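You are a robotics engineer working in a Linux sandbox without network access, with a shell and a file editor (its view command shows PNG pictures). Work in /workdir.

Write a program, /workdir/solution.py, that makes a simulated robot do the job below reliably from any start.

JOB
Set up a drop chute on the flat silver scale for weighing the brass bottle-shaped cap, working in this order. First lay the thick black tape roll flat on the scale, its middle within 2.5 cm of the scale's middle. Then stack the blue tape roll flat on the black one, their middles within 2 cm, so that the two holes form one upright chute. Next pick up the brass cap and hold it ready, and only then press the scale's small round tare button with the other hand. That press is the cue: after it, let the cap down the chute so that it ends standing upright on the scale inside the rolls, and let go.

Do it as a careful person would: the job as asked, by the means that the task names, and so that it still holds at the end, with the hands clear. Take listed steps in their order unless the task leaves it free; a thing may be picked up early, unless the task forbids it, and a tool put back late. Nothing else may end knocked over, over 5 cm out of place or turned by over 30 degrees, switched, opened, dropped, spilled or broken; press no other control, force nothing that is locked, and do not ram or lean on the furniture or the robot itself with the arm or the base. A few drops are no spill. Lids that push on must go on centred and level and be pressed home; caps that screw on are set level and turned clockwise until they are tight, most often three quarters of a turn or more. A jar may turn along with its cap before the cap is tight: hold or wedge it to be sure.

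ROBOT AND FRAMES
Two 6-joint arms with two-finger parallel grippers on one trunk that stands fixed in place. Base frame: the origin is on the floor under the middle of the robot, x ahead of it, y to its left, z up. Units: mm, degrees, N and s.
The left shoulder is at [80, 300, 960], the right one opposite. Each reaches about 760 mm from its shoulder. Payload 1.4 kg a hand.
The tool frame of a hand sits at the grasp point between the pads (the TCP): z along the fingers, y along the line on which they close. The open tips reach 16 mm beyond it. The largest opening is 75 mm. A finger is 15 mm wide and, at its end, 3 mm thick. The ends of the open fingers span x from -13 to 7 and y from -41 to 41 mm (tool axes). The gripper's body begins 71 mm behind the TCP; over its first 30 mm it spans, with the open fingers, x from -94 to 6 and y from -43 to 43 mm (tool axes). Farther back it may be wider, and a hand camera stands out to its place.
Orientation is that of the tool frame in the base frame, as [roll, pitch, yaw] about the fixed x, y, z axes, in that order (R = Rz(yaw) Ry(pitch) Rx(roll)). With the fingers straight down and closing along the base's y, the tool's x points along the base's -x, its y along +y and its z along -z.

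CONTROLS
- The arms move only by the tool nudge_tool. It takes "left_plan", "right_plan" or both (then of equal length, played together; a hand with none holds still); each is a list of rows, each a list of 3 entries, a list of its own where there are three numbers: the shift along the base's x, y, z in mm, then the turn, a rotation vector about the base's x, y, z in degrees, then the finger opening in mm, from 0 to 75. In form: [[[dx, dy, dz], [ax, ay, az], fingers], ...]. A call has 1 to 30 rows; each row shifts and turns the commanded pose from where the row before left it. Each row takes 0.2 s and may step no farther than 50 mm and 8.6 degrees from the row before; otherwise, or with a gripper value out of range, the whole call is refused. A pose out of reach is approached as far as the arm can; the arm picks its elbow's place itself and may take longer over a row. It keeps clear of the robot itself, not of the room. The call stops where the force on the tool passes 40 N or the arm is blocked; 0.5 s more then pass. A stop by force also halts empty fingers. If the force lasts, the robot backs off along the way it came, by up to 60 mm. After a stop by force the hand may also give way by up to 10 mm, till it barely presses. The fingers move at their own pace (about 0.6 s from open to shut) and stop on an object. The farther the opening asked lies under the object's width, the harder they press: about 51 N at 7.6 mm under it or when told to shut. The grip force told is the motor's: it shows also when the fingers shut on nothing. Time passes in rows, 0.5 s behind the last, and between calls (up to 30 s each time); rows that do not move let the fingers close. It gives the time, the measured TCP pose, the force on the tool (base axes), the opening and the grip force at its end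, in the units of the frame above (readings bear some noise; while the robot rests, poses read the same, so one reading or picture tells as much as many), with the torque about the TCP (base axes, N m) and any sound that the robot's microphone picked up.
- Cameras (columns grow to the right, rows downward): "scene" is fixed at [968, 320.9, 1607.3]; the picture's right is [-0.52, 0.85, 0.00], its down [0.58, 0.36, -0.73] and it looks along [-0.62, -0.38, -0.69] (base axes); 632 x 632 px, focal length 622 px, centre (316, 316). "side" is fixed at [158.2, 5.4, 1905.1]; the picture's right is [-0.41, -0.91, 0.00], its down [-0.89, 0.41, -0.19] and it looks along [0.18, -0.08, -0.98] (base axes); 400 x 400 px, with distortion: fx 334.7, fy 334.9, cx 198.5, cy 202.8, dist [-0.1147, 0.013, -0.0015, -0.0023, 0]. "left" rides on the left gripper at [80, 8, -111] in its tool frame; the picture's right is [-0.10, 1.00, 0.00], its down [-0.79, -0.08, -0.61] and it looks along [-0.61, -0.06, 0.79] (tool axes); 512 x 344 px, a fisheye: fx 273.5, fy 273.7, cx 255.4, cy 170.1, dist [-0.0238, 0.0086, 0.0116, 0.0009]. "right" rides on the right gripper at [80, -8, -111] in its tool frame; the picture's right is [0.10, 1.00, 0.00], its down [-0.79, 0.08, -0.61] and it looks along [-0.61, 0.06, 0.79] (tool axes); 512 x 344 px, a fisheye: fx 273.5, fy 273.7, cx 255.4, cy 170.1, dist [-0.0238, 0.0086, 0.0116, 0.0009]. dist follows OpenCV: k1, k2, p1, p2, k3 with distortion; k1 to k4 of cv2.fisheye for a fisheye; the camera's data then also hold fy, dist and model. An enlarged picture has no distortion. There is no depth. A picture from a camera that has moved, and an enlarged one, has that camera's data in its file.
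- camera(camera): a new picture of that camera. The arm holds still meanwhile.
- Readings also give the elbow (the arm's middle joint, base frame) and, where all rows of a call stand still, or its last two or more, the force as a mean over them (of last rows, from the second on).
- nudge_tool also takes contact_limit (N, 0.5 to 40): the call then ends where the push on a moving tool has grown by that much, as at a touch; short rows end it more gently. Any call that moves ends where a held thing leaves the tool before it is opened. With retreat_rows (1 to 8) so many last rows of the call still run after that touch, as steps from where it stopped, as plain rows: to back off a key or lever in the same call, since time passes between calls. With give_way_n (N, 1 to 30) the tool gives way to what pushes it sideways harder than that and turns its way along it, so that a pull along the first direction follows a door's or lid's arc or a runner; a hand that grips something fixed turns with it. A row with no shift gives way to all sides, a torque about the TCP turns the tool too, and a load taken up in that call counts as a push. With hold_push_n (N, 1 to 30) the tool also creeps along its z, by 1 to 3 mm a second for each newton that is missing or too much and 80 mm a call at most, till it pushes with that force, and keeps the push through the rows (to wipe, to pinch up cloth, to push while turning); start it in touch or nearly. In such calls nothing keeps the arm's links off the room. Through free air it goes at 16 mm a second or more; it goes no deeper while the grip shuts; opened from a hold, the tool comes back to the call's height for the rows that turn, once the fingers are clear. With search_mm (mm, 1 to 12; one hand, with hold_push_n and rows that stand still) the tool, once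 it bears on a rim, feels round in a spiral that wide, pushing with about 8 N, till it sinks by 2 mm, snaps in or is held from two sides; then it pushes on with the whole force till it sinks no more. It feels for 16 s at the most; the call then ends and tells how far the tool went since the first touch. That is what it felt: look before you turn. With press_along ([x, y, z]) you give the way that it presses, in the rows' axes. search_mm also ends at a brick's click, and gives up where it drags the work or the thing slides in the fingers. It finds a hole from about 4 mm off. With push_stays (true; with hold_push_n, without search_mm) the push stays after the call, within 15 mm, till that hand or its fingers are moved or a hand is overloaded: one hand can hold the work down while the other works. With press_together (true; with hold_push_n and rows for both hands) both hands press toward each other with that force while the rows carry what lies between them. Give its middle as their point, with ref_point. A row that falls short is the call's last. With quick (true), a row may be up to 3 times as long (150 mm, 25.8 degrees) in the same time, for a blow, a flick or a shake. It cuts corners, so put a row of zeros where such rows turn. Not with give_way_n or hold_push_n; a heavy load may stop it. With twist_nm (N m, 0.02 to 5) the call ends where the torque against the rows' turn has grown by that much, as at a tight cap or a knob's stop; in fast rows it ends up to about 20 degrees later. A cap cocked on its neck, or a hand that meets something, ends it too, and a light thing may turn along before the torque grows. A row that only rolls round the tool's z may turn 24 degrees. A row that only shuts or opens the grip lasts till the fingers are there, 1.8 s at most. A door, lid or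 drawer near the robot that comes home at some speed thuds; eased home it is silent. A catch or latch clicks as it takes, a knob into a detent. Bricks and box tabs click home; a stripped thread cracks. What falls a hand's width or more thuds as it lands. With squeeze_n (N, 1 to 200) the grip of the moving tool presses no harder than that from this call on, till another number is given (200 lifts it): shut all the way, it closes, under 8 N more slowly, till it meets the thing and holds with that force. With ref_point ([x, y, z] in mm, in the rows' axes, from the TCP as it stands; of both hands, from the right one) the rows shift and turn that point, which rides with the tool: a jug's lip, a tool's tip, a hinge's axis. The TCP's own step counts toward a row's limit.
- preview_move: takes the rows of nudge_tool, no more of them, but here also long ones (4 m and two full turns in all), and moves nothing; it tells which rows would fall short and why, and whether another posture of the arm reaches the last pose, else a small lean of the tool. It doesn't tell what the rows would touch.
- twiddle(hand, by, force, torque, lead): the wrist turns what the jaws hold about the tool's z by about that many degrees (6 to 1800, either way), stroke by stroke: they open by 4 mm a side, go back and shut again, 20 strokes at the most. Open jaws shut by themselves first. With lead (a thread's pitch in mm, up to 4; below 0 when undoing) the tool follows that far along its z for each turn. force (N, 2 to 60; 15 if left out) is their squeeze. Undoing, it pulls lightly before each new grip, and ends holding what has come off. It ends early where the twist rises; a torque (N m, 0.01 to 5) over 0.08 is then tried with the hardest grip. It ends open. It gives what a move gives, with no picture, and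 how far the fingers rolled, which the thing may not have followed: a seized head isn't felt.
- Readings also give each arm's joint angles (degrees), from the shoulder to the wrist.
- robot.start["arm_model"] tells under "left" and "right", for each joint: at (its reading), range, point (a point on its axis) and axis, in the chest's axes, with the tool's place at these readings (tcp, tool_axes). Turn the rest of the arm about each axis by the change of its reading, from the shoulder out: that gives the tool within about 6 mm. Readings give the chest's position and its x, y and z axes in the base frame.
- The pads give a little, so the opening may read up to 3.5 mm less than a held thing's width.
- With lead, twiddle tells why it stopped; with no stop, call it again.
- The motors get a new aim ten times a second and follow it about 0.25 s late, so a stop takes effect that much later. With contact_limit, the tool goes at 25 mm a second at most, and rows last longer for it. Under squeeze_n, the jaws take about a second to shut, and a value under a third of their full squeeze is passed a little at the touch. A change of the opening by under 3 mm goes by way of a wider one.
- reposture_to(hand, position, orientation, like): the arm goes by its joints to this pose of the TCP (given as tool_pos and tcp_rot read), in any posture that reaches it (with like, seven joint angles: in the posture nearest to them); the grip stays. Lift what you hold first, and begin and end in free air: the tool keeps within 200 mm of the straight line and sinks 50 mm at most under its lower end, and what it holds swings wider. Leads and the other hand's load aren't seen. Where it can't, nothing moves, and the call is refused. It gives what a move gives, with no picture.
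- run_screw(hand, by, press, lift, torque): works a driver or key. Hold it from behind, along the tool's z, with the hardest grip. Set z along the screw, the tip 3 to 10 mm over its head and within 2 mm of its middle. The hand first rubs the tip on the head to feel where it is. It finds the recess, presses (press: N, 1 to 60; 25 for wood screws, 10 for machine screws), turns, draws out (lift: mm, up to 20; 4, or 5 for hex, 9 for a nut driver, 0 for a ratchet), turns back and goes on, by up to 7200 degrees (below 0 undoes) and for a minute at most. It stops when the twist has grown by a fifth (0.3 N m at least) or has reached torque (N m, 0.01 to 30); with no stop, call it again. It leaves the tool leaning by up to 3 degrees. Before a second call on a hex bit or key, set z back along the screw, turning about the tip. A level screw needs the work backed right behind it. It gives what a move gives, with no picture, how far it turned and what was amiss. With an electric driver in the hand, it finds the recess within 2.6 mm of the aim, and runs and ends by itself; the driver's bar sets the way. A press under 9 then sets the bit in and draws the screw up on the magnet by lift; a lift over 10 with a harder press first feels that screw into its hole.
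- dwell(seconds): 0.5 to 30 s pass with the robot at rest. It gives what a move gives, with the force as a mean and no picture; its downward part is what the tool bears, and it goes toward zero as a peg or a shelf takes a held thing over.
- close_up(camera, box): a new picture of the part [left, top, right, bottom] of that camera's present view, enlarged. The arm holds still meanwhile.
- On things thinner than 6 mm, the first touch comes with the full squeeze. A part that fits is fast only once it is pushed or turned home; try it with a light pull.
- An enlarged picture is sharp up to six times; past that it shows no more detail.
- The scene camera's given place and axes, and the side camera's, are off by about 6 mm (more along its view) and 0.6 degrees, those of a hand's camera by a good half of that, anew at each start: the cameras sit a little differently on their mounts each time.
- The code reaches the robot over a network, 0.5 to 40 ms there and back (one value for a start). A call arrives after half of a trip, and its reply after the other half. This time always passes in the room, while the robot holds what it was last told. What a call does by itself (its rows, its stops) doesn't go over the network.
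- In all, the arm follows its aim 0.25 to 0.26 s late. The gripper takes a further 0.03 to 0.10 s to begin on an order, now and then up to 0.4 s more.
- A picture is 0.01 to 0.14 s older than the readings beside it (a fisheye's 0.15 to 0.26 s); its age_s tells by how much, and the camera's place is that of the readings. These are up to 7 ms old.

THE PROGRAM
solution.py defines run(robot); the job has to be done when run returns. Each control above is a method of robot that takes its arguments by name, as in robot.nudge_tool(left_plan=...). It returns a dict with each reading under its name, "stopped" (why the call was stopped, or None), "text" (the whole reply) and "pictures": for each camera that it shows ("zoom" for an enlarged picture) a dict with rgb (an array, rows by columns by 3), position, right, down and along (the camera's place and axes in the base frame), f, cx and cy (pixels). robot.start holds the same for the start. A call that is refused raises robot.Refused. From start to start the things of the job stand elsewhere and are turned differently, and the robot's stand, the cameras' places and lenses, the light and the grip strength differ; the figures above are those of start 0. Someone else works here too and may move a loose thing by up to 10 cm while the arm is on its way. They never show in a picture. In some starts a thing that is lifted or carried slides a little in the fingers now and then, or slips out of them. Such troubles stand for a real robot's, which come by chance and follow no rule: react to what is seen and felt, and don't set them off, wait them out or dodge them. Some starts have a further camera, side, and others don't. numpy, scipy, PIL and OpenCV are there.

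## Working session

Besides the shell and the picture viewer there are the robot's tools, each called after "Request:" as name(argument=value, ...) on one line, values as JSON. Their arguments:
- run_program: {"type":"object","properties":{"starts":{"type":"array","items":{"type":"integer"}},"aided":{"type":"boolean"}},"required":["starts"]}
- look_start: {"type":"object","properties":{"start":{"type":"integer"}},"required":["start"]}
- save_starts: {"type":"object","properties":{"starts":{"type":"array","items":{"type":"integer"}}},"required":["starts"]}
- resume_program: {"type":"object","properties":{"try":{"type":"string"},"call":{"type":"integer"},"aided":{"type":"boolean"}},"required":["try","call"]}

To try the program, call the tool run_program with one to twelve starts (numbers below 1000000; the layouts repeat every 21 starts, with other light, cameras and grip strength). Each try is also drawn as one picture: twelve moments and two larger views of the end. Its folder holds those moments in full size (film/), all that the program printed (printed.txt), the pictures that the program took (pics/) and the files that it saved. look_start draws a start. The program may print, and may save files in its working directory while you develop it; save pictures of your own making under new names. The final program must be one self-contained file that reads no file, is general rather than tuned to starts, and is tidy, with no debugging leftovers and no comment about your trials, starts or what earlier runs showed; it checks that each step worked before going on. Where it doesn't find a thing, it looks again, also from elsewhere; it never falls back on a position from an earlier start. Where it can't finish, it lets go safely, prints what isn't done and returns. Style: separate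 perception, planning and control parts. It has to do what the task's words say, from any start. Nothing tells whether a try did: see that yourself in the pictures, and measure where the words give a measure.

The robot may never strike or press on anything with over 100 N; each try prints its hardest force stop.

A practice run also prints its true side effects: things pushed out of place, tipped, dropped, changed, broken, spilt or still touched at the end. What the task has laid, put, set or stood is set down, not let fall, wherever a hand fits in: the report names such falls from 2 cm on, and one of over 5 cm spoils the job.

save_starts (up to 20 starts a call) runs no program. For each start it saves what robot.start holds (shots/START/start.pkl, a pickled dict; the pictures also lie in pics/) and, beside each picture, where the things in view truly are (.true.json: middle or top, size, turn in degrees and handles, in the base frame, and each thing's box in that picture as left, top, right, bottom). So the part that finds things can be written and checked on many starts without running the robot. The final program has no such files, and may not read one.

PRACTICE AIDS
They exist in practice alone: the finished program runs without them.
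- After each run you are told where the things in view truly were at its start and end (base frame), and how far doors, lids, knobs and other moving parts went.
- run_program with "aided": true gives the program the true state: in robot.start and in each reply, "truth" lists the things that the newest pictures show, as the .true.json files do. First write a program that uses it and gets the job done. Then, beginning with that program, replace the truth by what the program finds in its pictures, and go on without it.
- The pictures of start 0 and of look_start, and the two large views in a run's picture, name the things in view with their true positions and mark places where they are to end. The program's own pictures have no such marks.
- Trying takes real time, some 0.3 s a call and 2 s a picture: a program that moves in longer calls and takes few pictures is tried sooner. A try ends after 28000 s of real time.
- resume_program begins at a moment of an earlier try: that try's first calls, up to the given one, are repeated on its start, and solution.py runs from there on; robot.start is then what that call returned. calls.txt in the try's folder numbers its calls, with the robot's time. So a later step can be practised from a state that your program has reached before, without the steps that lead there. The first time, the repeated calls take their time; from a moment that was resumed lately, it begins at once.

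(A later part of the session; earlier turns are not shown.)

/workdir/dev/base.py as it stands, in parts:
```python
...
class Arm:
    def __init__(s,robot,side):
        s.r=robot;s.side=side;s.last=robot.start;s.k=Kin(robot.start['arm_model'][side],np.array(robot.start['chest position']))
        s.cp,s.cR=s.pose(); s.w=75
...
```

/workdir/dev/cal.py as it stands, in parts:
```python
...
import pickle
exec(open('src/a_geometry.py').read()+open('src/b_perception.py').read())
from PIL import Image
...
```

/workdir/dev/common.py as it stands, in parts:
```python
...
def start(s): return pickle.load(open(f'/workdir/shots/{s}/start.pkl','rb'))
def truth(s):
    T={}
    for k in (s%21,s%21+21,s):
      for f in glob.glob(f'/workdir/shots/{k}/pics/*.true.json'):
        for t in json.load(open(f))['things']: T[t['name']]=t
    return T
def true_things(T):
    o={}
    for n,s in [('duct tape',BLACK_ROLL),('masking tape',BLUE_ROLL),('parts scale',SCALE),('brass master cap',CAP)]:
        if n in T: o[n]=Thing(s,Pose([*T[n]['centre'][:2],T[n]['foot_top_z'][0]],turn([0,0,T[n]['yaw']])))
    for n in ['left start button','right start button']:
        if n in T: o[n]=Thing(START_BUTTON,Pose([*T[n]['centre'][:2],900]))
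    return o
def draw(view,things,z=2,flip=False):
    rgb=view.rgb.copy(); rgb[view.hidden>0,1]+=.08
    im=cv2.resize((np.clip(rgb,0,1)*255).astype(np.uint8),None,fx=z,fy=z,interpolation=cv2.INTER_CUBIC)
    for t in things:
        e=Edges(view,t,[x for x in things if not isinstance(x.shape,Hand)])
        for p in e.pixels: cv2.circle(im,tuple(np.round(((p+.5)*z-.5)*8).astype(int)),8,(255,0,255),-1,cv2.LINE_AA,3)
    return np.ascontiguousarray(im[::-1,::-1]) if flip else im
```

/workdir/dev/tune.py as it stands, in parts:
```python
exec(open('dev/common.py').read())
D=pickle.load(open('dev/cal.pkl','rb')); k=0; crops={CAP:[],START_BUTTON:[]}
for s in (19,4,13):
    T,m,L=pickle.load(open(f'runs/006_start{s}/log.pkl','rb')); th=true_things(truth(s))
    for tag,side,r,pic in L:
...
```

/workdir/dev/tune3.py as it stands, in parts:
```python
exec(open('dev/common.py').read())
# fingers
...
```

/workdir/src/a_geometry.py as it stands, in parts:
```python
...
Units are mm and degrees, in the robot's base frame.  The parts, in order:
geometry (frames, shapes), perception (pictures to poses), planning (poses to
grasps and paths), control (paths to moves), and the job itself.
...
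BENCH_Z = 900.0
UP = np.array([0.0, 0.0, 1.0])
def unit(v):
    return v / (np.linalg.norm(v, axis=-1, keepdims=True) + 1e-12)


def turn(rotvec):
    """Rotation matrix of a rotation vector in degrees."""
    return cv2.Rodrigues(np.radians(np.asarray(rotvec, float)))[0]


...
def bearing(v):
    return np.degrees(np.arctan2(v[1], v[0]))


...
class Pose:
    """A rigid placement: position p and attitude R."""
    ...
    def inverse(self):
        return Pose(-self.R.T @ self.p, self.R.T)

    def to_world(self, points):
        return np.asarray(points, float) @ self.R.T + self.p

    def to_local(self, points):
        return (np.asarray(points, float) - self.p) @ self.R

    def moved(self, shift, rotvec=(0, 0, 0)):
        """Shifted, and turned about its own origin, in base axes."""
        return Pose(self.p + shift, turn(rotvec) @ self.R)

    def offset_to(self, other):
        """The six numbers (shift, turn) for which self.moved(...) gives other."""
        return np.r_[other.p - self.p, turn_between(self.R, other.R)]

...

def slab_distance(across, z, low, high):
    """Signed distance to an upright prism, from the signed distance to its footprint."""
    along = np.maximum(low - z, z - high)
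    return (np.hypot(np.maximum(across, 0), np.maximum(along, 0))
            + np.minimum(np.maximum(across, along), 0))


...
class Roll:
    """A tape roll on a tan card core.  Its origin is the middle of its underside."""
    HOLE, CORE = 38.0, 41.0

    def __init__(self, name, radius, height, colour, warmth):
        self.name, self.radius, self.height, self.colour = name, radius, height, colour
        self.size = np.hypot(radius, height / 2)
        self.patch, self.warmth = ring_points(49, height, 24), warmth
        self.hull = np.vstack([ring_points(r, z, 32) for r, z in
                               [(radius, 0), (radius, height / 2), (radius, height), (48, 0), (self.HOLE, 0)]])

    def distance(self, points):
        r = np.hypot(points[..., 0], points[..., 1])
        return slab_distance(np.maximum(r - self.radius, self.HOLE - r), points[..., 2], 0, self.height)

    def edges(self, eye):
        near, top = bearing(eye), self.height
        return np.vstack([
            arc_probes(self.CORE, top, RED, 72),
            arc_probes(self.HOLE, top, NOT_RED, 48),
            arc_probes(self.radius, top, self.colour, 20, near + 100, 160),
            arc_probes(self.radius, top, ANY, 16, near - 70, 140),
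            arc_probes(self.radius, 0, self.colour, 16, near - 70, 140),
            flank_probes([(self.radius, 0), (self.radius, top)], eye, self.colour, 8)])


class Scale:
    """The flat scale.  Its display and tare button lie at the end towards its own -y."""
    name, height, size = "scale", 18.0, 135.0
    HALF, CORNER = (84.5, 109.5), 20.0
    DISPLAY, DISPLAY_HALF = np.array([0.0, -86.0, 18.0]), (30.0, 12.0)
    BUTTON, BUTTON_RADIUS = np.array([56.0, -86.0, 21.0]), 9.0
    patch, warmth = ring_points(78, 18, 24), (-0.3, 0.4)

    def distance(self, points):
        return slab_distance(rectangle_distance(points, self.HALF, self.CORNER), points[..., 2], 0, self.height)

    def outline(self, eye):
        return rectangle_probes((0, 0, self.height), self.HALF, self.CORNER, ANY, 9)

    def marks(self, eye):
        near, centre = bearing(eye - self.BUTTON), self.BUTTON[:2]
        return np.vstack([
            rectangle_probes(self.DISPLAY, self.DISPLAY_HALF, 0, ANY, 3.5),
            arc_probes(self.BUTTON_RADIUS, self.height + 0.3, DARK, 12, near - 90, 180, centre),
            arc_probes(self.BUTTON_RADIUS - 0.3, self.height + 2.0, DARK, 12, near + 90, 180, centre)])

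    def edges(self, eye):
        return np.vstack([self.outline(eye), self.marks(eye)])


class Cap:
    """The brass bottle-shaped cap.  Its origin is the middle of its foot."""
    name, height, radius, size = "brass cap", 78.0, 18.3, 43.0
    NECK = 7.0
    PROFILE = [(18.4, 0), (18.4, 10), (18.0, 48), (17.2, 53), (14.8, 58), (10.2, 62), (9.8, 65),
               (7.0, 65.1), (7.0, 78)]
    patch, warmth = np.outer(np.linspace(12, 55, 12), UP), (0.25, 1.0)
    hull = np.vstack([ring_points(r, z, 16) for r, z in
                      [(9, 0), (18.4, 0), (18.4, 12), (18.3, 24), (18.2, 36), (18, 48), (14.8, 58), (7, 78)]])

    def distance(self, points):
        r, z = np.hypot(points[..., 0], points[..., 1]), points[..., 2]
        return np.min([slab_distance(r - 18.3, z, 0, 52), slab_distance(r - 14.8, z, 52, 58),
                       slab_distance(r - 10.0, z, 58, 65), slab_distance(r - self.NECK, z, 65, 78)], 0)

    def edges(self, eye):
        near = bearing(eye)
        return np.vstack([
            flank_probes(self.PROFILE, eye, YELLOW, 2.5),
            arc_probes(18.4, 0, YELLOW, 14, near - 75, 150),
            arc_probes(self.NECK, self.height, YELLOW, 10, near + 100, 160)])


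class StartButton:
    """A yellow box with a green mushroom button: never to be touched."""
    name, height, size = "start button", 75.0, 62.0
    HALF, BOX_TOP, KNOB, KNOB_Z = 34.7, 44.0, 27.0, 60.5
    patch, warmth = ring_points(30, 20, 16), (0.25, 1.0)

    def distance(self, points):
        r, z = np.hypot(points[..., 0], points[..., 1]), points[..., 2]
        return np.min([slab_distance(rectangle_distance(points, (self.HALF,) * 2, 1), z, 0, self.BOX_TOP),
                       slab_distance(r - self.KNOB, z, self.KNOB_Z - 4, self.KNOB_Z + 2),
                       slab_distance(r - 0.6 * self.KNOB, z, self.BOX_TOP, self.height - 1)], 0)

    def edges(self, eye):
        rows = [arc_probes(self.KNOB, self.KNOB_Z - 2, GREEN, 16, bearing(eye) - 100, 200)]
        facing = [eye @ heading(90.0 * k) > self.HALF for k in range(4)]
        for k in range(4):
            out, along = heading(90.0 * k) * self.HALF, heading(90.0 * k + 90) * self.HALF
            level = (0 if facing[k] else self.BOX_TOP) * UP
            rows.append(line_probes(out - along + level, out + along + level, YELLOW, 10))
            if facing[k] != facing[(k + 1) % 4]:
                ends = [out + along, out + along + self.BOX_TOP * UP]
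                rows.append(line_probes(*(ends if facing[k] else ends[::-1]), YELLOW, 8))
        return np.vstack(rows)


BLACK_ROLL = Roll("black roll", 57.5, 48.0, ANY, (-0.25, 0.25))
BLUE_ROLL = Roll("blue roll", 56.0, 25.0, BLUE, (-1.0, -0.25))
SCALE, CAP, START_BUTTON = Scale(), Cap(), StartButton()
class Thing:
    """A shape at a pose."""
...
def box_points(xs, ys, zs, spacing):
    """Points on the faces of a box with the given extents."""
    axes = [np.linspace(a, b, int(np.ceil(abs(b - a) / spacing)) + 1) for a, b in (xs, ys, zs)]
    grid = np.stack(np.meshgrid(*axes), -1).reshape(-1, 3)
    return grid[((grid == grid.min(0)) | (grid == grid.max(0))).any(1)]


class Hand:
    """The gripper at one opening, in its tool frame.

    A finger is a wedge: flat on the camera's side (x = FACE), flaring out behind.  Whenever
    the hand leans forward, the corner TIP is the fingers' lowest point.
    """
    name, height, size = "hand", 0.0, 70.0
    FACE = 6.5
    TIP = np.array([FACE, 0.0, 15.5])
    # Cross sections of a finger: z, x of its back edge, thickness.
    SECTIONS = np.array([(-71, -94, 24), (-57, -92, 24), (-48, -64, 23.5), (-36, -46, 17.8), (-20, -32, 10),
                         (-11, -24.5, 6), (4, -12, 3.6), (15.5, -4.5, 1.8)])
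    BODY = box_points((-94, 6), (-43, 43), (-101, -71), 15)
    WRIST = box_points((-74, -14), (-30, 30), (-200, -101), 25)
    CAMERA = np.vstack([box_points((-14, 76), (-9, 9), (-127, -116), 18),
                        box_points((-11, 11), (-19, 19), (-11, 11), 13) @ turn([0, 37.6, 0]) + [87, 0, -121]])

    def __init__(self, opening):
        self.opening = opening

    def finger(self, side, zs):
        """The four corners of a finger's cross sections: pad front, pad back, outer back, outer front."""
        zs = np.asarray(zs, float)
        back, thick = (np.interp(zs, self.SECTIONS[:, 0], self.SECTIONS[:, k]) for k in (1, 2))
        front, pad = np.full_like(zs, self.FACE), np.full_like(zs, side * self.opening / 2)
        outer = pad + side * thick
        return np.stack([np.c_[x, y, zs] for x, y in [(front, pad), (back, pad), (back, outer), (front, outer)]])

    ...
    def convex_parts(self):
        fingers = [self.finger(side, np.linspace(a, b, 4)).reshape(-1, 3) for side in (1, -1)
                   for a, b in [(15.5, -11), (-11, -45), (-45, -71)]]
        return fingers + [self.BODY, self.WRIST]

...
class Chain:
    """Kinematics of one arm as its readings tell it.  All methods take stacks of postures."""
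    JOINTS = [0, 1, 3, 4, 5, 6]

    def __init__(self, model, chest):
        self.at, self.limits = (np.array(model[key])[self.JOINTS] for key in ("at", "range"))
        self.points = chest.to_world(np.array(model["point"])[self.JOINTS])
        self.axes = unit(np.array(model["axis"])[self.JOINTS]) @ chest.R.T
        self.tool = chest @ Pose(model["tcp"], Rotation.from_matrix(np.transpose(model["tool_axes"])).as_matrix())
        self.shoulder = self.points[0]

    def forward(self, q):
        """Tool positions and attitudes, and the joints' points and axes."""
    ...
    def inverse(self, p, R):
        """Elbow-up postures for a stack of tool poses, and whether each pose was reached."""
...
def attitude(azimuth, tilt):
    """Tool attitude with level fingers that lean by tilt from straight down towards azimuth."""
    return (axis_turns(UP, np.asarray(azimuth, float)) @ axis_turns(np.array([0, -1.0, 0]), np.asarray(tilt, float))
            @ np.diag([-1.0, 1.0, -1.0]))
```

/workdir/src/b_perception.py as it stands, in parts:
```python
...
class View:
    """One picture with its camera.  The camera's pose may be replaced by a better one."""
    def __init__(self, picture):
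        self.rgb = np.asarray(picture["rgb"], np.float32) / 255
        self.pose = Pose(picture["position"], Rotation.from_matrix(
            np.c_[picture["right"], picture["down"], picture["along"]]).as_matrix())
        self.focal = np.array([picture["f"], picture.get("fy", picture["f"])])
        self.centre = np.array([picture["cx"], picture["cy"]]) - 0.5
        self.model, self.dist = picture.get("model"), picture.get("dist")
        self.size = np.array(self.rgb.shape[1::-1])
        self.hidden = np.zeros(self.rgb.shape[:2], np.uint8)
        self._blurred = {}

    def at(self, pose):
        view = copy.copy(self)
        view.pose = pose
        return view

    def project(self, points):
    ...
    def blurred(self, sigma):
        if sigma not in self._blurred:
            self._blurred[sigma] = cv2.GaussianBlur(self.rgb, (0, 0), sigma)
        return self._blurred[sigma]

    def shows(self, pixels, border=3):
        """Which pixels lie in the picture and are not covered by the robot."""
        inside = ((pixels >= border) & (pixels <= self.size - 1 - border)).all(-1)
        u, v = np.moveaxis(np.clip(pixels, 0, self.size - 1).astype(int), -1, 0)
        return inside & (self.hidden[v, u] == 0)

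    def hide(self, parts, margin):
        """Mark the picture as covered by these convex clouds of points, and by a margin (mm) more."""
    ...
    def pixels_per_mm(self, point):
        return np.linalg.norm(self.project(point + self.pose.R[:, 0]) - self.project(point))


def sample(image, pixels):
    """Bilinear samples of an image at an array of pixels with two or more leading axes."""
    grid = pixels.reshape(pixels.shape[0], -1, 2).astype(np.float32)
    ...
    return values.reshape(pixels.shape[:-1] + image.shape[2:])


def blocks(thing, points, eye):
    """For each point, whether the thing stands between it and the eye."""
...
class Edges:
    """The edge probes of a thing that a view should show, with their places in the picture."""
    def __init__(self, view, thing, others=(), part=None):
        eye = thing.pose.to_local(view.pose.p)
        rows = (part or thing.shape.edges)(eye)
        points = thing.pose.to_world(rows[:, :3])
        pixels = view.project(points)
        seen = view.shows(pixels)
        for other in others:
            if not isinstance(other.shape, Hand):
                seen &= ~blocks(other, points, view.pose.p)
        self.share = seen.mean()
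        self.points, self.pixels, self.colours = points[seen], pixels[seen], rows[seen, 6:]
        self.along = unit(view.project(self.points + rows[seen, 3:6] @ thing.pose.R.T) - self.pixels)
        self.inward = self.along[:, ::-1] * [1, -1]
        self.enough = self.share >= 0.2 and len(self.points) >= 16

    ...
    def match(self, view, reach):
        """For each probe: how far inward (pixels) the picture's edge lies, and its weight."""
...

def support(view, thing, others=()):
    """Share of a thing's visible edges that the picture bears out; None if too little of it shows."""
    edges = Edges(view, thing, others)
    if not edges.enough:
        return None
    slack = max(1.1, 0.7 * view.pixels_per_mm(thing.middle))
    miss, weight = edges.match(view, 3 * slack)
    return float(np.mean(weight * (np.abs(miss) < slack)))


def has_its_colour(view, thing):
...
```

```bash
cd /workdir; python - <<'E'
p='src/b_perception.py'; s=open(p).read()
head=s[:s.index('def support(view')]
tail='''def has_its_colour(view, thing, others):
    points = thing.pose.to_world(thing.shape.patch)
    pixels = view.project(points)
    shown = view.shows(pixels)
    for other in others:
        shown &= ~blocks(other, points, view.pose.p)
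    red, _, blue = sample(view.blurred(0.7), pixels[None])[0].T
    warmth = (red - blue) / (red + blue + 0.04)
    low, high = thing.shape.warmth
    return shown.sum() < 4 or np.mean(((warmth > low) & (warmth < high))[shown]) > 0.45


class Sighting:
    """A thing moved until its edges lie on a picture's.

    The thing's expected pose has the given covariance; the fit begins at the shift seed.
    support is the share of the visible edges that the picture bears out.  What the picture tells
    about an offset from the fitted pose is: rows @ offset = misses, give or take one.
    """

    def __init__(self, view, expected, covariance, others, seed=(0, 0, 0)):
        self.view, self.thing, self.support = view, expected, 0.0
        offset = covariance[:, :3] @ np.linalg.solve(covariance[:3, :3], seed)
        firmness = np.linalg.inv(covariance)
        grain = max(1.0, 0.6 * view.pixels_per_mm(expected.middle))
        for span in (5.0, 3.8, 2.8, 2.1, 1.7, 1.5):
            self.thing = expected.moved(offset[:3], offset[3:])
            edges = Edges(view, self.thing, others)
            if not edges.enough:
                return
            misses, weights = edges.match(view, span * grain + 1)
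            pull = np.einsum("nkp,np->nk", edges.slopes(view), edges.inward) / grain
            rows, misses = np.c_[pull, np.radians(np.cross(edges.points - self.thing.pose.p, pull))], misses / grain
            step = np.zeros(6)
            for tolerance in np.geomspace(span, max(0.8, span / 4), 4):
                trust = 0.5 * np.sqrt(weights) / (1 + ((misses - rows @ step) / tolerance) ** 2)
                weighted = rows * trust[:, None]
                step = np.linalg.solve(weighted.T @ weighted + firmness,
                                       weighted.T @ (trust * misses) - firmness @ offset)
            offset = offset + step
        packed = np.linalg.qr(np.c_[weighted, trust * misses], mode="r")[:6]
        self.rows, self.misses = packed[:, :6], packed[:, 6]
        if has_its_colour(view, self.thing, others):
            self.support = float(np.mean(weights * (np.abs(misses - rows @ step) < 1.15)))


def square_grid(half, step):
    line = np.arange(-np.ceil(half / step), np.ceil(half / step) + 1) * step
    return np.stack(np.meshgrid(line, line), -1).reshape(-1, 2)


def slide(view, thing, reach, others):
    """Slide a thing across the line of sight by up to reach (mm); give the shift that suits best."""
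    scale = view.pixels_per_mm(thing.middle)
    grain = float(np.clip(round(max(1.3, reach / 20) * scale), 1, 8))
    sight = unit(thing.middle - view.pose.p)
    across = unit(np.cross(sight, view.pose.R[:, 1]))
    shifts = square_grid(reach, max(grain / scale, reach / 20)) @ [across, np.cross(sight, across)]
    best = (-np.inf, np.zeros(3))
    for farther in (-0.4 * reach, 0.0, 0.4 * reach):
        edges = Edges(view, thing.moved(farther * sight), others)
        if edges.enough:
            scores = edges.scores(view, shifts, grain) - 0.04 * ((shifts ** 2).sum(1) + farther ** 2) / reach ** 2
            if scores.max() > best[0]:
                best = (scores.max(), shifts[scores.argmax()] + farther * sight)
    return best[1]


def track(view, expected, covariance, others):
    """The best sighting of a thing near where it is expected; None if that place doesn't show."""
    if not Edges(view, expected, others).enough:
        return None
    close = Sighting(view, expected, covariance + spread(1.5, 1.5, 0.8, 0.8), others)
    if close.support > 0.8:
        return close
    reach = min(20 + 2.5 * np.sqrt(np.linalg.eigvalsh(covariance[:3, :3])[-1]), 90)
    wide = Sighting(view, expected, covariance + spread(8, 8, 3, 3), others, slide(view, expected, reach, others))
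    return wide if wide.support > close.support + 0.1 else close


def sweep(view, stances, others, count):
    """Try a thing all over the bench in each stance (at x = y = 0); give the best places."""
    shape = stances[0].shape
    tile, step = 80.0, 5.0 if shape is SCALE else 3.2
    shifts = square_grid(tile / 2, step) @ np.eye(2, 3)
    found = []
    for x, y in itertools.product(np.arange(320, 881, tile), np.arange(-640, 641, tile)):
        if not view.shows(view.project(shifts[::20] + [x, y, BENCH_Z + shape.height])).any():
            continue
        grain = float(np.clip(round(1.2 * step * view.pixels_per_mm(np.array([x, y, BENCH_Z]))) / 2, 1, 8))
        for stance in stances:
            thing = stance.moved([x, y, 0])
            edges = Edges(view, thing, (), getattr(shape, "outline", None))
            if edges.enough:
                scores = edges.scores(view, shifts, grain)
                found.append((scores.max(), thing.moved(shifts[scores.argmax()])))
    best = []
    for _, thing in sorted(found, key=lambda entry: -entry[0]):
        if (len(best) < count and has_its_colour(view, thing, others)
                and all(np.linalg.norm(thing.middle - other.middle) > 12 for other in best)
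                and all(other.distance(thing.middle) > 0 for other in others)):
            best.append(thing)
    return best


def search(view, stances, others):
    """Look for a thing all over one picture; give the sightings, the best first."""
    candidates = sweep(view, stances, others, 6)
    if stances[0].shape is SCALE:
        candidates += [thing.moved(0, 180 * UP) for thing in candidates]
    sightings = [Sighting(view, thing, spread(8, 5, 1, 6), others) for thing in candidates]
    return sorted(sightings, key=lambda sighting: -sighting.support)


'''
head=head.replace('''        for other in others:
            if not isinstance(other.shape, Hand):
                seen &= ~blocks(other, points, view.pose.p)''','''        for other in (*others, thing) if thing.shape.hides_itself else others:
            seen &= ~blocks(other, points, view.pose.p)''')
open(p,'w').write(head+tail)

p='src/a_geometry.py'; s=open(p).read()
s=s.replace('''    HOLE, CORE = 38.0, 41.0
''','''    HOLE, CORE = 38.0, 41.0
    hides_itself = True
''')
s=s.replace('''    name, height, size = "scale", 18.0, 135.0
''','''    name, height, size, hides_itself = "scale", 18.0, 135.0, False
''')
s=s.replace('''    name, height, radius, size = "brass cap", 78.0, 18.3, 43.0
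''','''    name, height, radius, size, hides_itself = "brass cap", 78.0, 18.3, 43.0, True
''')
s=s.replace('''    name, height, size = "start button", 75.0, 62.0
''','''    name, height, size, hides_itself = "start button", 75.0, 62.0, True
''')
s=s.replace('''    name, height, size = "hand", 0.0, 70.0
''','''    name, height, size, hides_itself = "fingers", 0.0, 70.0, False
    patch, warmth = np.zeros((1, 3)), (-1.0, 1.0)
''')
s=s.replace('''    def distance(self, points):
        return self.shape.distance(self.pose.to_local(points))
''','''    def moved(self, shift, rotvec=(0, 0, 0)):
        return Thing(self.shape, self.pose.moved(shift, rotvec))

    def distance(self, points):
        return self.shape.distance(self.pose.to_local(points))
''')
s=s.replace('''def slab_distance(''','''def spread(level, upright, lean, spin):
    """Covariance of a pose's six numbers from its deviations in shift (mm) and turn (degrees)."""
    return np.diag(np.square([level, level, upright, lean, lean, spin], dtype=float))


def slab_distance(''',1)
open(p,'w').write(s)
E
cat > src/c_world.py <<'E'
SIDES = {"left": 1, "right": -1}
FIXED_CAMERAS = ("scene", "side")
SEEN = 0.5          # least support for a thing to count as seen


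def gradient(function, at, indices):
    """Derivative of a pose (as shift and turn) with respect to some of its arguments."""
    here, slopes = function(at), np.zeros((6, len(at)))
    for k in indices:
        nudged = at.copy()
        nudged[k] += 0.01
        slopes[:, k] = here.offset_to(function(nudged)) / 0.01
    return slopes


class World:
    """One Gaussian estimate of the cameras' and arms' errors and of where the things are.

    An arm's error is an offset of each joint (zeroed at its rest pose), a shift of its base, a
    play that changes as it moves, and the seat of its camera.  A thing's pose is kept in the
    base frame, or in the tool frame of the hand that holds it.
    """
    REST = Pose([306.0, 300.0, 885.0], attitude(0, 0))
    PLAY = spread(0.9, 1.0, 0.3, 0.3)
    MODEL_ERROR = spread(0.3, 0.3, 0.3, 0.2)

    def __init__(self, start):
        self.mean, self.covariance, self.blocks = np.zeros(0), np.zeros((0, 0)), {}
        self.reading = start
        self.shapes, self.origins, self.holders, self.levels = {}, {}, {}, {}
        chest = Pose(start["chest position"], np.transpose(start["chest axes"]))
        self.chains = {side: Chain(start["arm_model"][side], chest) for side in SIDES}
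        self.rests = {side: self.chains[side].inverse((self.REST.p * [1, sign, 1])[None], self.REST.R[None])[0][0]
                      for side, sign in SIDES.items()}
        for camera in FIXED_CAMERAS:
            self.reset(camera, spread(6, 10, 0.6, 0.6))
        for side in SIDES:
            self.reset((side, "joints"), np.diag(np.square([1.2, 1.2, 1.2, 3.0, 3.0, 3.0])))
            self.reset((side, "base"), 4.0 ** 2 * np.eye(3))
            self.reset((side, "play"), self.PLAY)
            self.reset(side, spread(2.5, 2.5, 0.4, 0.4))

    # ---- the estimate's bookkeeping

    def reset(self, key, covariance):
        """Begin a block of the estimate anew, at zero."""
        if key not in self.blocks:
            self.blocks[key] = len(self.mean) + np.arange(len(covariance))
            self.mean, self.covariance = (np.pad(a, (0, len(covariance))) for a in (self.mean, self.covariance))
        self.mean[self.blocks[key]] = 0
        self.fade(key, 0.0, covariance)

    def fade(self, key, keep, covariance):
        """Keep a share of what is known about a block, and add doubt."""
        block = self.blocks[key]
        self.mean[block] *= keep
        self.covariance[block] *= keep
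        self.covariance[:, block] *= keep
        self.covariance[np.ix_(block, block)] += covariance

    def part(self, key, state=None):
        return (self.mean if state is None else state)[self.blocks[key]]

    def depends_on(self, key):
        """The entries of the estimate on which the pose of a camera or a thing depends."""
        side = key if key in SIDES else self.holders.get(key)
        keys = [key] + ([(side, part) for part in ("joints", "base", "play")] if side else [])
        return {index for key in keys for index in self.blocks[key]}

    # ---- arms

    def note(self, reading):
        """Take in the readings after a move."""
        before = {side: self.tool_reading(side) for side in SIDES}
        self.reading = reading
        for side in SIDES:
            way = np.linalg.norm(before[side].offset_to(self.tool_reading(side)) * [1, 1, 1, 4, 4, 4])
            keep = np.exp(-way / 200)
            self.fade((side, "play"), keep, (1 - keep ** 2) * self.PLAY)

    def tool_reading(self, side):
        angles = self.reading[f"{side}_tcp_rot"]
        return Pose(self.reading[f"{side}_tool_pos"], Rotation.from_euler("xyz", angles, degrees=True).as_matrix())

    def posture(self, side):
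        return np.array(self.reading[f"{side}_joint angles"])[Chain.JOINTS]

    def opening(self, side):
        return self.reading[f"{side}_width"]

    def tool(self, side, state=None):
        """Where the hand truly is."""
        joints, base, play = (self.part((side, part), state) for part in ("joints", "base", "play"))
        q, rest, read = self.posture(side), self.rests[side], self.tool_reading(side)
        p, R = self.chains[side].forward(np.array([q + joints, q, rest + joints, rest]))[:2]
        return Pose(read.p + p[0] - p[1] - p[2] + p[3] + base, R[0] @ R[1].T @ read.R).moved(play[:3], play[3:])

    def postures_for(self, side, tools):
        """The joint readings at which the hand truly has these poses, and whether each is reached."""
        joints, base, play = (self.part((side, part)) for part in ("joints", "base", "play"))
        chain, rest = self.chains[side], self.rests[side]
        shift = base + play[:3] - chain.pose(rest + joints).p + chain.pose(rest).p
        q, reached = chain.inverse(np.array([tool.p for tool in tools]) - shift,
                                   turn(-play[3:]) @ np.array([tool.R for tool in tools]))
        return q - joints, reached

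    def outline_parts(self, side):
        """Convex clouds of points that cover an arm, its hand first."""
        hand, tool = Hand(self.opening(side)), self.tool(side)
        joints = self.chains[side].forward(self.posture(side))[2]
        links = [np.vstack([a + Chain.GIRTH, b + Chain.GIRTH]) for a, b in zip(joints[1:], joints[2:])]
        return [tool.to_world(part) for part in (*hand.convex_parts(), hand.CAMERA)] + links

    # ---- things

    def pose(self, name, state=None):
        offset = self.part(name, state)
        pose = self.origins[name].moved(offset[:3], offset[3:])
        return self.tool(self.holders[name], state) @ pose if self.holders[name] else pose

    def thing(self, name):
        return Thing(self.shapes[name], self.pose(name))

    def things(self, but=()):
        return [self.thing(name) for name in self.shapes if name not in but]

    def load(self, side):
        """Name of the thing in a hand, or None."""
        return next((name for name in self.shapes if self.holders[name] == side), None)

    def put(self, name, thing, covariance):
        """Take a thing to lie here, whatever was thought before."""
        self.shapes[name], self.origins[name], self.holders[name] = thing.shape, thing.pose, None
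        self.reset(name, covariance)

    def forget(self, name):
        self.shapes.pop(name, None)

    def take(self, name, side):
        """A thing goes with this hand from now on."""
        def in_hand(state):
            return self.tool(side, state).inverse() @ self.pose(name, state)

        change = np.eye(len(self.mean))
        change[self.blocks[name]] = gradient(in_hand, self.mean, self.depends_on(name) | self.depends_on(side))
        self.origins[name], self.holders[name] = in_hand(self.mean), side
        self.mean[self.blocks[name]] = 0
        self.covariance = change @ self.covariance @ change.T
        self.fade(name, 1.0, spread(2, 2, 2, 2))
        self.fade((side, "play"), 1.0, spread(1, 2, 0.5, 0.1))

    # ---- pictures

    def camera(self, camera, told, state=None):
        """Where a camera truly is, given where it is told to be."""
        offset = self.part(camera, state)
        if camera in SIDES:
            seat = self.tool_reading(camera).inverse() @ told
            return self.tool(camera, state) @ seat.moved(offset[:3], offset[3:])
        return told.moved(offset[:3], offset[3:])

    def view(self, camera, picture):
        """A picture from the camera's true place, with the robot masked."""
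        view = View(picture)
        view = view.at(self.camera(camera, view.told))
        for side in SIDES:
            parts = self.outline_parts(side)
            view.hide(parts[:Hand.PARTS] if side == camera else parts, 2.5 if side == camera else 10)
        return view

    def as_seen(self, camera, view, pose):
        """A pose that depends on the estimate, as it appears in a view whose camera is taken as given."""
        return lambda state: view.pose @ self.camera(camera, view.told, state).inverse() @ pose(state)

    def weigh(self, sighting, seen, indices, limit=np.inf):
        """Correct the estimate by a sighting, unless its surprise passes the limit; tell which."""
        state, rows = self.mean, sighting.rows
        for _ in range(2):
            slopes = rows @ gradient(seen, state, indices)
            miss = (sighting.misses - rows @ sighting.thing.pose.offset_to(seen(state))
                    + slopes @ (state - self.mean))
            noise = slopes @ self.covariance @ slopes.T + rows @ self.MODEL_ERROR @ rows.T + np.eye(6)
            gain = np.linalg.solve(noise, slopes @ self.covariance).T
            state = self.mean + gain @ miss
        self.surprise = miss @ np.linalg.solve(noise, miss)
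        if self.surprise > limit:
            return False
        self.mean, self.covariance = state, self.covariance - gain @ noise @ gain.T
        return True

    def sight(self, camera, view, name):
        """Look for a thing near its expected place and learn from it; give its support or None."""
        view = view.at(self.camera(camera, view.told))
        seen = self.as_seen(camera, view, lambda state: self.pose(name, state))
        indices = self.depends_on(camera) | self.depends_on(name)
        slopes = gradient(seen, self.mean, indices)
        sighting = track(view, self.thing(name), slopes @ self.covariance @ slopes.T, self.things(but=[name]))
        self.surprise = 0
        if sighting is None:
            return None
        if sighting.support >= SEEN and not self.weigh(sighting, seen, indices, 40):
            if self.shapes[name] is START_BUTTON or sighting.support < SEEN + 0.15:
                return 0.0
            self.fade(name, 1.0, spread(6, 6, 8, 8) if self.holders[name] else spread(20, 0.3, 0.2, 4))
            if not self.weigh(sighting, seen, indices, 40):
                return 0.0
        return sighting.support

    def sight_fingers(self, side, picture):
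        """Learn how a hand's camera sits from where it sees the fingers."""
        view = View(picture)
        view = view.at(self.camera(side, view.told))
        seen = self.as_seen(side, view, lambda state: self.tool(side, state))
        slopes = gradient(seen, self.mean, self.blocks[side])
        fingers = Thing(Hand(self.opening(side)), self.tool(side))
        sighting = track(view, fingers, slopes @ self.covariance @ slopes.T, [])
        if sighting and sighting.support >= SEEN:
            self.weigh(sighting, seen, self.blocks[side], 40)
        return sighting and sighting.support

    def observe(self, camera, picture):
        """Learn from a picture; give the support of each thing whose place it shows."""
        view = self.view(camera, picture)
        supports = {name: self.sight(camera, view, name) for name in self.shapes}
        return {name: support for name, support in supports.items() if support is not None}


E
python - <<'E'
p='/workdir/src/b_perception.py'; s=open(p).read()
s=s.replace('''        self.pose = Pose(picture["position"], Rotation.from_matrix(''','''        self.pose = self.told = Pose(picture["position"], Rotation.from_matrix(''')
open(p,'w').write(s)
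p='/workdir/src/a_geometry.py'; s=open(p).read()
s=s.replace('''    JOINTS = [0, 1, 3, 4, 5, 6]
''','''    JOINTS = [0, 1, 3, 4, 5, 6]
    GIRTH = box_points((-32, 32), (-32, 32), (-32, 32), 64)
''')
s=s.replace('''    FACE = 6.5
''','''    FACE, PARTS = 6.5, 7
''')
open(p,'w').write(s)
p='/workdir/dev/common.py'; s=open(p).read()
s=s.replace("e=Edges(view,t,[x for x in things if not isinstance(x.shape,Hand)])","e=Edges(view,t,[x for x in things if x is not t and not isinstance(x.shape,Hand)])")
open(p,'w').write(s)
E
cat > dev/ekf.py <<'E'
exec(open('dev/common.py').read())
s=int(sys.argv[1]); T,m,L=pickle.load(open(f'runs/006_start{s}/log.pkl','rb')); d=start(s)
D=[x for x in pickle.load(open('dev/cal.pkl','rb')) if x[0]==s]
TT=true_things(truth(s))
W=World(d); t0=time.time()
v=W.view('scene',d['pictures']['scene'])
def stances(shape): return [Thing(shape,Pose(900*UP,turn(a*UP))) for a in {SCALE: range(0, 180, 6), START_BUTTON: range(0, 90, 15)}.get(shape, [0])]
for name,shape in [('duct tape',BLACK_ROLL),('masking tape',BLUE_ROLL),('parts scale',SCALE),('b1',START_BUTTON),('b2',START_BUTTON),('brass master cap',CAP)]:
    r=search(v,stances(shape),W.things())[0]
    if r.support>.5:
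        W.put(name,Thing(shape,Pose([*r.thing.pose.p[:2],900],turn(bearing(r.thing.pose.R[:,0])*UP))),spread(20,.2,.1,5)); W.sight('scene',v,name)
print('search',time.time()-t0)
def err(): return ' '.join(f'{n[:3]}{(W.pose(n).p-TT[n].pose.p).round(0)[:2]}' for n in W.shapes if n in TT)
print(err())
print(W.observe('side',d['pictures']['side']),err())
for side in SIDES: print(W.sight_fingers(side,d['pictures'][side]),W.part(side),W.surprise)
for tag,side,r,pic in L:
    if tag=='prof': continue
    t0=time.time(); W.note(r)
    before=W.tool(side); view=W.view(side,pic); o=''
    for n in W.shapes:
        su=W.sight(side,view,n); o+=f' {n[:3]} '+('   -    ' if su is None else f'{su:.2f}/{W.surprise:3.0f}')
    print(side[0],o,'|',before.offset_to(W.tool(side)),f'{time.time()-t0:.1f}s')
print(err()); 
for side in SIDES: print(W.part((side,'joints')),W.part((side,'base')),W.part(side))
q,ok=W.postures_for(side,[W.tool(side)]); print(q-W.posture(side),ok)
E
python dev/ekf.py 19
```

```text
search 16.43471336364746
duc[-1. 13.] mas[-1. 11.] par[-1. 10.] bra[-0. 13.]
{'duct tape': 0.86094328135171, 'masking tape': 0.9606741573033708, 'parts scale': 1.0, 'b1': 1.0, 'brass master cap': 0.4594594594594595} duc[ 1. 11.] mas[ 1. 10.] par[1. 9.] bra[ 1. 11.]
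0.7899417126893996 [-5.9 -1.2 -1.4  0.1 -0.4  0. ] 7.8193276109000385
0.7659774661779403 [ 3.1 -0.3  1.3  0.   0.2 -0. ] 2.0189494159036663
l  duc    -     mas 0.88/  6 par 0.84/  6 b1 0.88/  1 bra 0.89/  2 | [ 0.5 10.9 -4.   1.   4.8  3.7] 0.3s
l  duc 0.90/  5 mas 0.00/  0 par 0.70/  3 b1 0.98/  1 bra 0.89/  2 | [ 0.3  1.8 -2.3 -0.4  1.1  0.1] 0.3s
l  duc 0.91/  3 mas 0.98/  3 par 0.96/  3 b1 0.91/  1 bra    -     | [-1.3 -1.3  0.2 -0.6 -0.1 -0.3] 0.2s
l  duc    -     mas 0.88/  0 par 0.89/  2 b1 0.83/  0 bra 0.90/  2 | [ 0.5 -0.   0.3  0.  -0.1 -0.1] 0.2s
l  duc 0.98/  2 mas 0.00/  0 par 0.81/  3 b1 0.96/  2 bra 0.81/  3 | [ 0.2  0.2 -0.5 -0.1  0.1 -0. ] 0.2s
l  duc 0.92/  2 mas    -     par 1.00/  1 b1 0.87/  0 bra 0.81/  2 | [ 0.3 -0.5 -0.9 -0.3  0.1 -0.1] 0.2s
l  duc 0.94/  0 mas    -     par 0.99/  1 b1 0.81/  0 bra 0.83/  2 | [ 0.  -0.2 -0.  -0.1 -0.1 -0. ] 0.2s
l  duc 0.92/  1 mas 0.74/  0 par 0.71/  2 b1 0.90/  1 bra 0.87/  3 | [-0.1  0.1 -0.5  0.   0.1  0.1] 0.3s
l  duc 0.92/  3 mas    -     par    -     b1 0.94/  1 bra 0.93/  6 | [-0.2 -0.8 -0.5 -0.3 -0.  -0.3] 0.2s
l  duc 0.96/  1 mas    -     par 0.96/  0 b1 0.89/  0 bra 0.86/  2 | [ 0.3 -0.4  0.  -0.1 -0.  -0.2] 0.2s
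l  duc 0.95/  1 mas    -     par    -     b1 0.90/  0 bra 0.82/  2 | [ 0.  -0.1 -0.6 -0.1  0.   0. ] 0.2s
l  duc 0.83/  1 mas 0.97/  1 par 0.79/  3 b1 0.95/  0 bra 0.78/  1 | [-0.7 -0.5  0.3 -0.  -0.  -0.1] 0.4s
l  duc 0.90/  4 mas    -     par    -     b1 0.95/  1 bra 0.85/  3 | [ 0.6 -1.1 -0.7 -0.2 -0.  -0.3] 0.2s
l  duc    -     mas 0.98/  0 par 0.98/  3 b1 0.85/  0 bra 0.90/  1 | [ 0.2  0.5  0.9  0.1  0.  -0. ] 0.2s
r  duc 0.43/  0 mas    -     par 0.85/  2 b1 0.92/  3 bra 0.63/  2 | [-9.1  9.1 12.5  3.  -2.2 -1.8] 0.5s
r  duc 0.51/  0 mas    -     par 0.93/  2 b1 0.93/  1 bra 0.58/  3 | [ 0.2  1.1  0.  -0.2 -0.1  0. ] 0.3s
r  duc 0.44/  0 mas 0.85/  6 par 0.76/  6 b1    -     bra 0.67/  2 | [ 0.1  2.8  2.9  0.6 -0.4 -0.3] 0.3s
r  duc 0.51/  1 mas 0.88/  3 par 0.75/  3 b1 0.98/  0 bra 0.88/  2 | [ 0.8  1.1  0.7  0.  -0.   0.1] 0.3s
r  duc 0.68/  2 mas    -     par 0.93/  1 b1 0.93/  3 bra 0.59/  1 | [-0.  -0.1 -0.9 -0.4 -0.1 -0.1] 0.3s
r  duc 0.45/  0 mas 0.89/  4 par 0.86/  3 b1 0.93/  1 bra 0.52/  2 | [ 0.6  0.5  1.5  0.1 -0.1  0.1] 0.3s
r  duc 0.39/  0 mas 0.85/  2 par 0.90/  3 b1 0.94/  2 bra    -     | [ 0.3  0.1  0.3 -0.   0.  -0.1] 0.2s
r  duc    -     mas 0.87/  3 par 0.93/  5 b1 0.95/  2 bra 0.65/  4 | [ 0.5 -0.1  0.4  0.1 -0.2 -0.3] 0.2s
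r  duc 0.55/  1 mas    -     par 0.82/  2 b1 0.89/  0 bra 0.87/  2 | [-0.7 -0.7 -0.7 -0.   0.2  0.2] 0.3s
r  duc    -     mas 0.89/  7 par 0.80/  4 b1 0.98/  0 bra 0.69/  2 | [-0.2  1.8  0.2  0.4 -0.2  0.3] 0.2s
r  duc    -     mas    -     par 0.91/  1 b1 0.97/  1 bra 0.49/  0 | [-0.2  0.2  0.  -0.1 -0.  -0.1] 0.2s
r  duc    -     mas 0.90/  5 par 0.81/  1 b1 0.87/  1 bra 0.43/  0 | [ 0.6  1.1  1.   0.  -0.1 -0. ] 0.2s
r  duc 0.54/  1 mas 0.92/  0 par 0.86/  2 b1 0.98/  0 bra 0.67/  2 | [ 0.1 -0.1  0.3  0.1 -0.2 -0.2] 0.3s
r  duc 0.53/  0 mas 0.92/  1 par 0.87/  2 b1 0.97/  0 bra 0.53/  2 | [-0.1  0.5  0.6 -0.1 -0.2  0. ] 0.3s
duc[2. 4.] mas[2. 3.] par[2. 3.] bra[3. 4.]
[0.5 0.1 0.9 3.  1.7 3.7] [-1.7  5.5  2.1] [-5.8 -0.4 -5.5  0.5  0.4 -0.1]
[ 0.4  0.9 -1.  -4.   1.6  1.9] [ 0.5 -0.3 -0.2] [ 3.8 -0.6 -1.5 -0.1  0.4  0. ]
[[-0.1 -0.  -0.  -0.1  0.   0. ]] [ True]
```

```bash
cd /workdir; cat > dev/tune3.py <<'E'
exec(open('dev/common.py').read())
def run(n=40):
    acc={};X=[];S=[]
    for s in range(n):
        d=start(s); W=World(d)
        for side in SIDES:
            v=View(d['pictures'][side]); su=W.sight_fingers(side,d['pictures'][side])
            v=v.at(W.camera(side,v.told)); t=Thing(Hand(W.opening(side)),W.tool(side))
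            X.append(np.r_[W.part(side),10*su])
            f=lambda x: W.camera(side,v.told,x).inverse()@W.tool(side,x)@Pose(Hand.TIP)
            J=gradient(f,W.mean,W.blocks[side]); S.append(np.sqrt(np.diag(J@W.covariance@J.T)))
            e=Edges(v,t); mi,w=e.match(v,3)
            for p,a,b,q in zip(t.pose.to_local(e.points),mi,w,e.points):
                if b>.5: acc.setdefault((bool(p[0]>6),round(p[2]/4)*4),[]).append(a/v.pixels_per_mm(q))
    X=np.array(X); np.set_printoptions(precision=2); print('mean',X.mean(0),'std',X.std(0),X[:,6].min(),'post',np.mean(S,0))
    print([(k[1],round(float(np.median(v)),1)) for k,v in sorted(acc.items())])
run()
s=19;d=start(s);W=World(d);ims=[]
for side in SIDES:
    v=View(d['pictures'][side]); W.sight_fingers(side,d['pictures'][side]); v=v.at(W.camera(side,v.told)); v.rgb=v.rgb**.6
    ims.append(draw(v,[Thing(Hand(W.opening(side)),W.tool(side))],4)[400:1150,350:1800])
Image.fromarray(np.vstack(ims)).save('dev/v.png')
E
python dev/tune3.py
```

```text
mean [-0.73 -0.04  1.61 -0.   -0.05 -0.    7.52] std [2.52 1.39 2.28 0.09 0.11 0.12 0.49] 4.955818564176559 post [0.53 0.57 1.22 0.35 0.36 0.33]
[(-36, 0.6), (-32, 0.5), (-28, 0.3), (-24, 0.1), (-20, -0.2), (-16, -0.4), (-12, -0.5), (-8, -0.7), (-4, -0.9), (0, -1.1), (4, -1.1), (-44, 0.8), (-40, 0.6), (-36, 0.4), (-32, 0.3), (-28, 0.1), (-24, -0.1), (-20, -0.2), (-16, -0.3), (-12, -0.5), (-8, -0.5), (-4, -0.4), (0, -0.3), (4, -0.3), (8, -0.2), (12, -0.0), (16, 0.3)]
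```

View /workdir/dev/v.png

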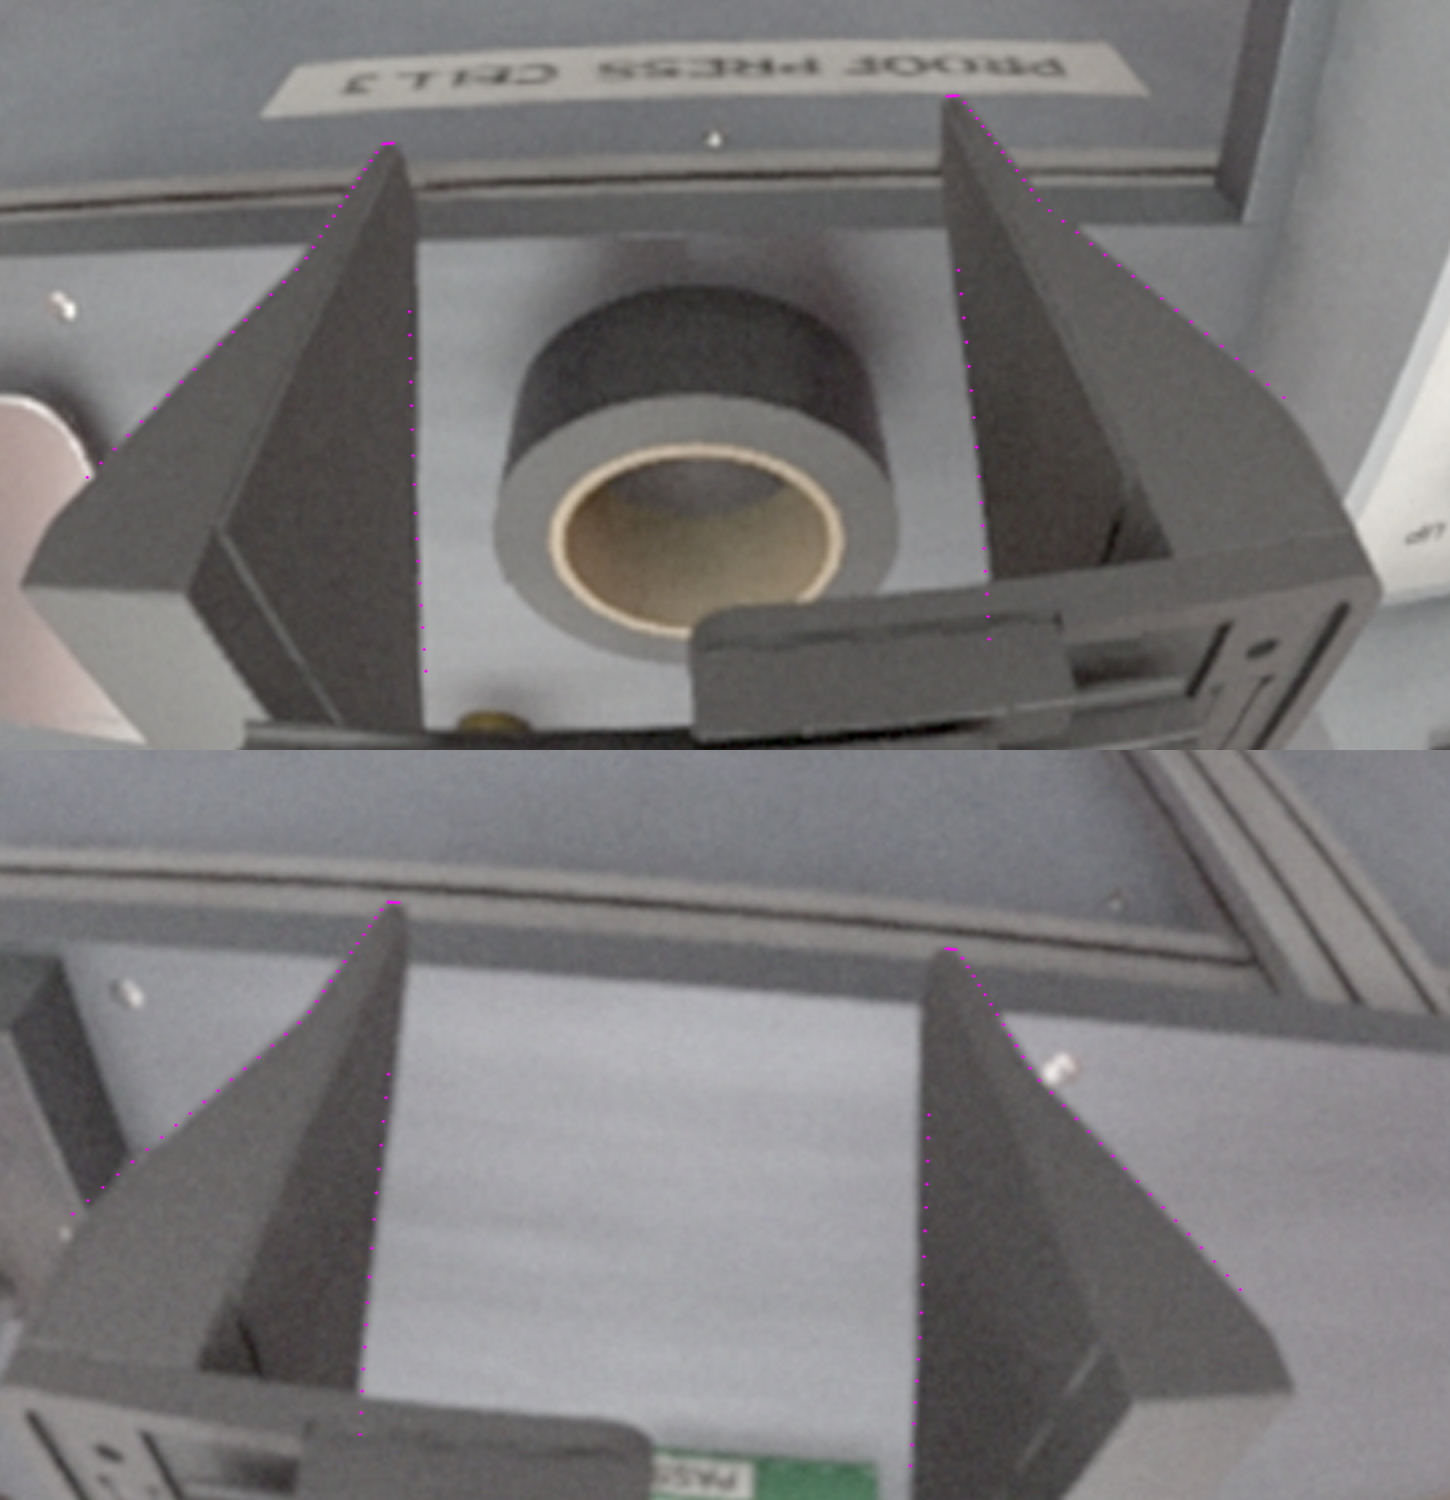

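```bash
cd /workdir; python - <<'E'
p='src/a_geometry.py'; s=open(p).read()
a=s.index('    # Cross sections of a finger'); b=s.index('    BODY = box_points')
s=s[:a]+'''    # Cross sections of a finger: z, x of its back edge, and y of its two sides beyond half the opening.
    SECTIONS = np.array([(-71, -94, 2.5, 24), (-57, -92, 2.5, 24), (-48, -64, 2.0, 23.5), (-36, -46, 1.7, 17.8),
                         (-20, -32, 1.0, 10), (-11, -24.5, 0.6, 6), (4, -12, 0, 3.6), (15.5, -4.5, 0, 1.8)])
'''+s[b:]
s=s.replace('''        back, thick = (np.interp(zs, self.SECTIONS[:, 0], self.SECTIONS[:, k]) for k in (1, 2))
        front, pad = np.full_like(zs, self.FACE), np.full_like(zs, side * self.opening / 2)
        outer = pad + side * thick
''','''        back, pad, outer = (np.interp(zs, self.SECTIONS[:, 0], self.SECTIONS[:, k]) for k in (1, 2, 3))
        front, pad, outer = np.full_like(zs, self.FACE), *(side * (self.opening / 2 + y) for y in (pad, outer))
''')
open(p,'w').write(s)
E
cat > dev/tune3.py <<'E'
exec(open('dev/common.py').read())
np.set_printoptions(precision=2)
D=[start(s) for s in range(40)]
def run():
    X=[];S=[];K=[]
    for d in D:
        W=World(d)
        for side in SIDES:
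            v=View(d['pictures'][side]); su=W.sight_fingers(side,d['pictures'][side]); X.append(np.r_[W.part(side),10*su]); K.append((W,side,v))
    X=np.array(X); print('mean',X.mean(0),'std',X.std(0),X[:,6].min())
    A=[];B=[]
    for W,side,v in K:
        W.mean[W.blocks[side]]-=X.mean(0)[:6]
        v=v.at(W.camera(side,v.told)); t=Thing(Hand(W.opening(side)),W.tool(side)); e=Edges(v,t); mi,w=e.match(v,4)
        rows=[]
        for k in range(2,8):
            for c in (2,3):
                Hand.SECTIONS[k,c]+=.1; e2=Edges(v,t); Hand.SECTIONS[k,c]-=.1
                rows.append(((e2.pixels-e.pixels)*e.inward).sum(1)/.1 if len(e2.pixels)==len(e.pixels) else None)
        if all(r is not None for r in rows):
            ok=(w>.5)&(abs(mi)<3); A.append(np.array(rows).T[ok]); B.append(mi[ok])
    A=np.vstack(A);B=np.concatenate(B); x=np.linalg.solve(A.T@A+20*np.eye(12),A.T@B); print(B.std(),(B-A@x).std(),len(B))
    Hand.SECTIONS[2:,2:]+=x.reshape(6,2); print(Hand.SECTIONS[2:,2:].T)
for i in range(3): run()
E
python dev/tune3.py
```

```text
mean [ 0.82 -0.1  -1.87 -0.02 -0.26  0.01  7.91] std [2.69 1.5  2.62 0.11 0.13 0.1  0.5 ] 6.093635395765304Traceback (most recent call last):
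  File "/workdir/dev/tune3.py", line 24, in <module>
    for i in range(3): run()
                       ~~~^^
  File "/workdir/dev/tune3.py", line 22, in run
    A=np.vstack(A);B=np.concatenate(B); x=np.linalg.solve(A.T@A+20*np.eye(12),A.T@B); print(B.std(),(B-A@x).std(),len(B))
    return _nx.concatenate(arrs, 0, dtype=dtype, casting=casting)
           ~~~~~~~~~~~~~~~^^^^^^^^^^^^^^^^^^^^^^^^^^^^^^^^^^^^^^^
ValueError: need at least one array to concatenate
```

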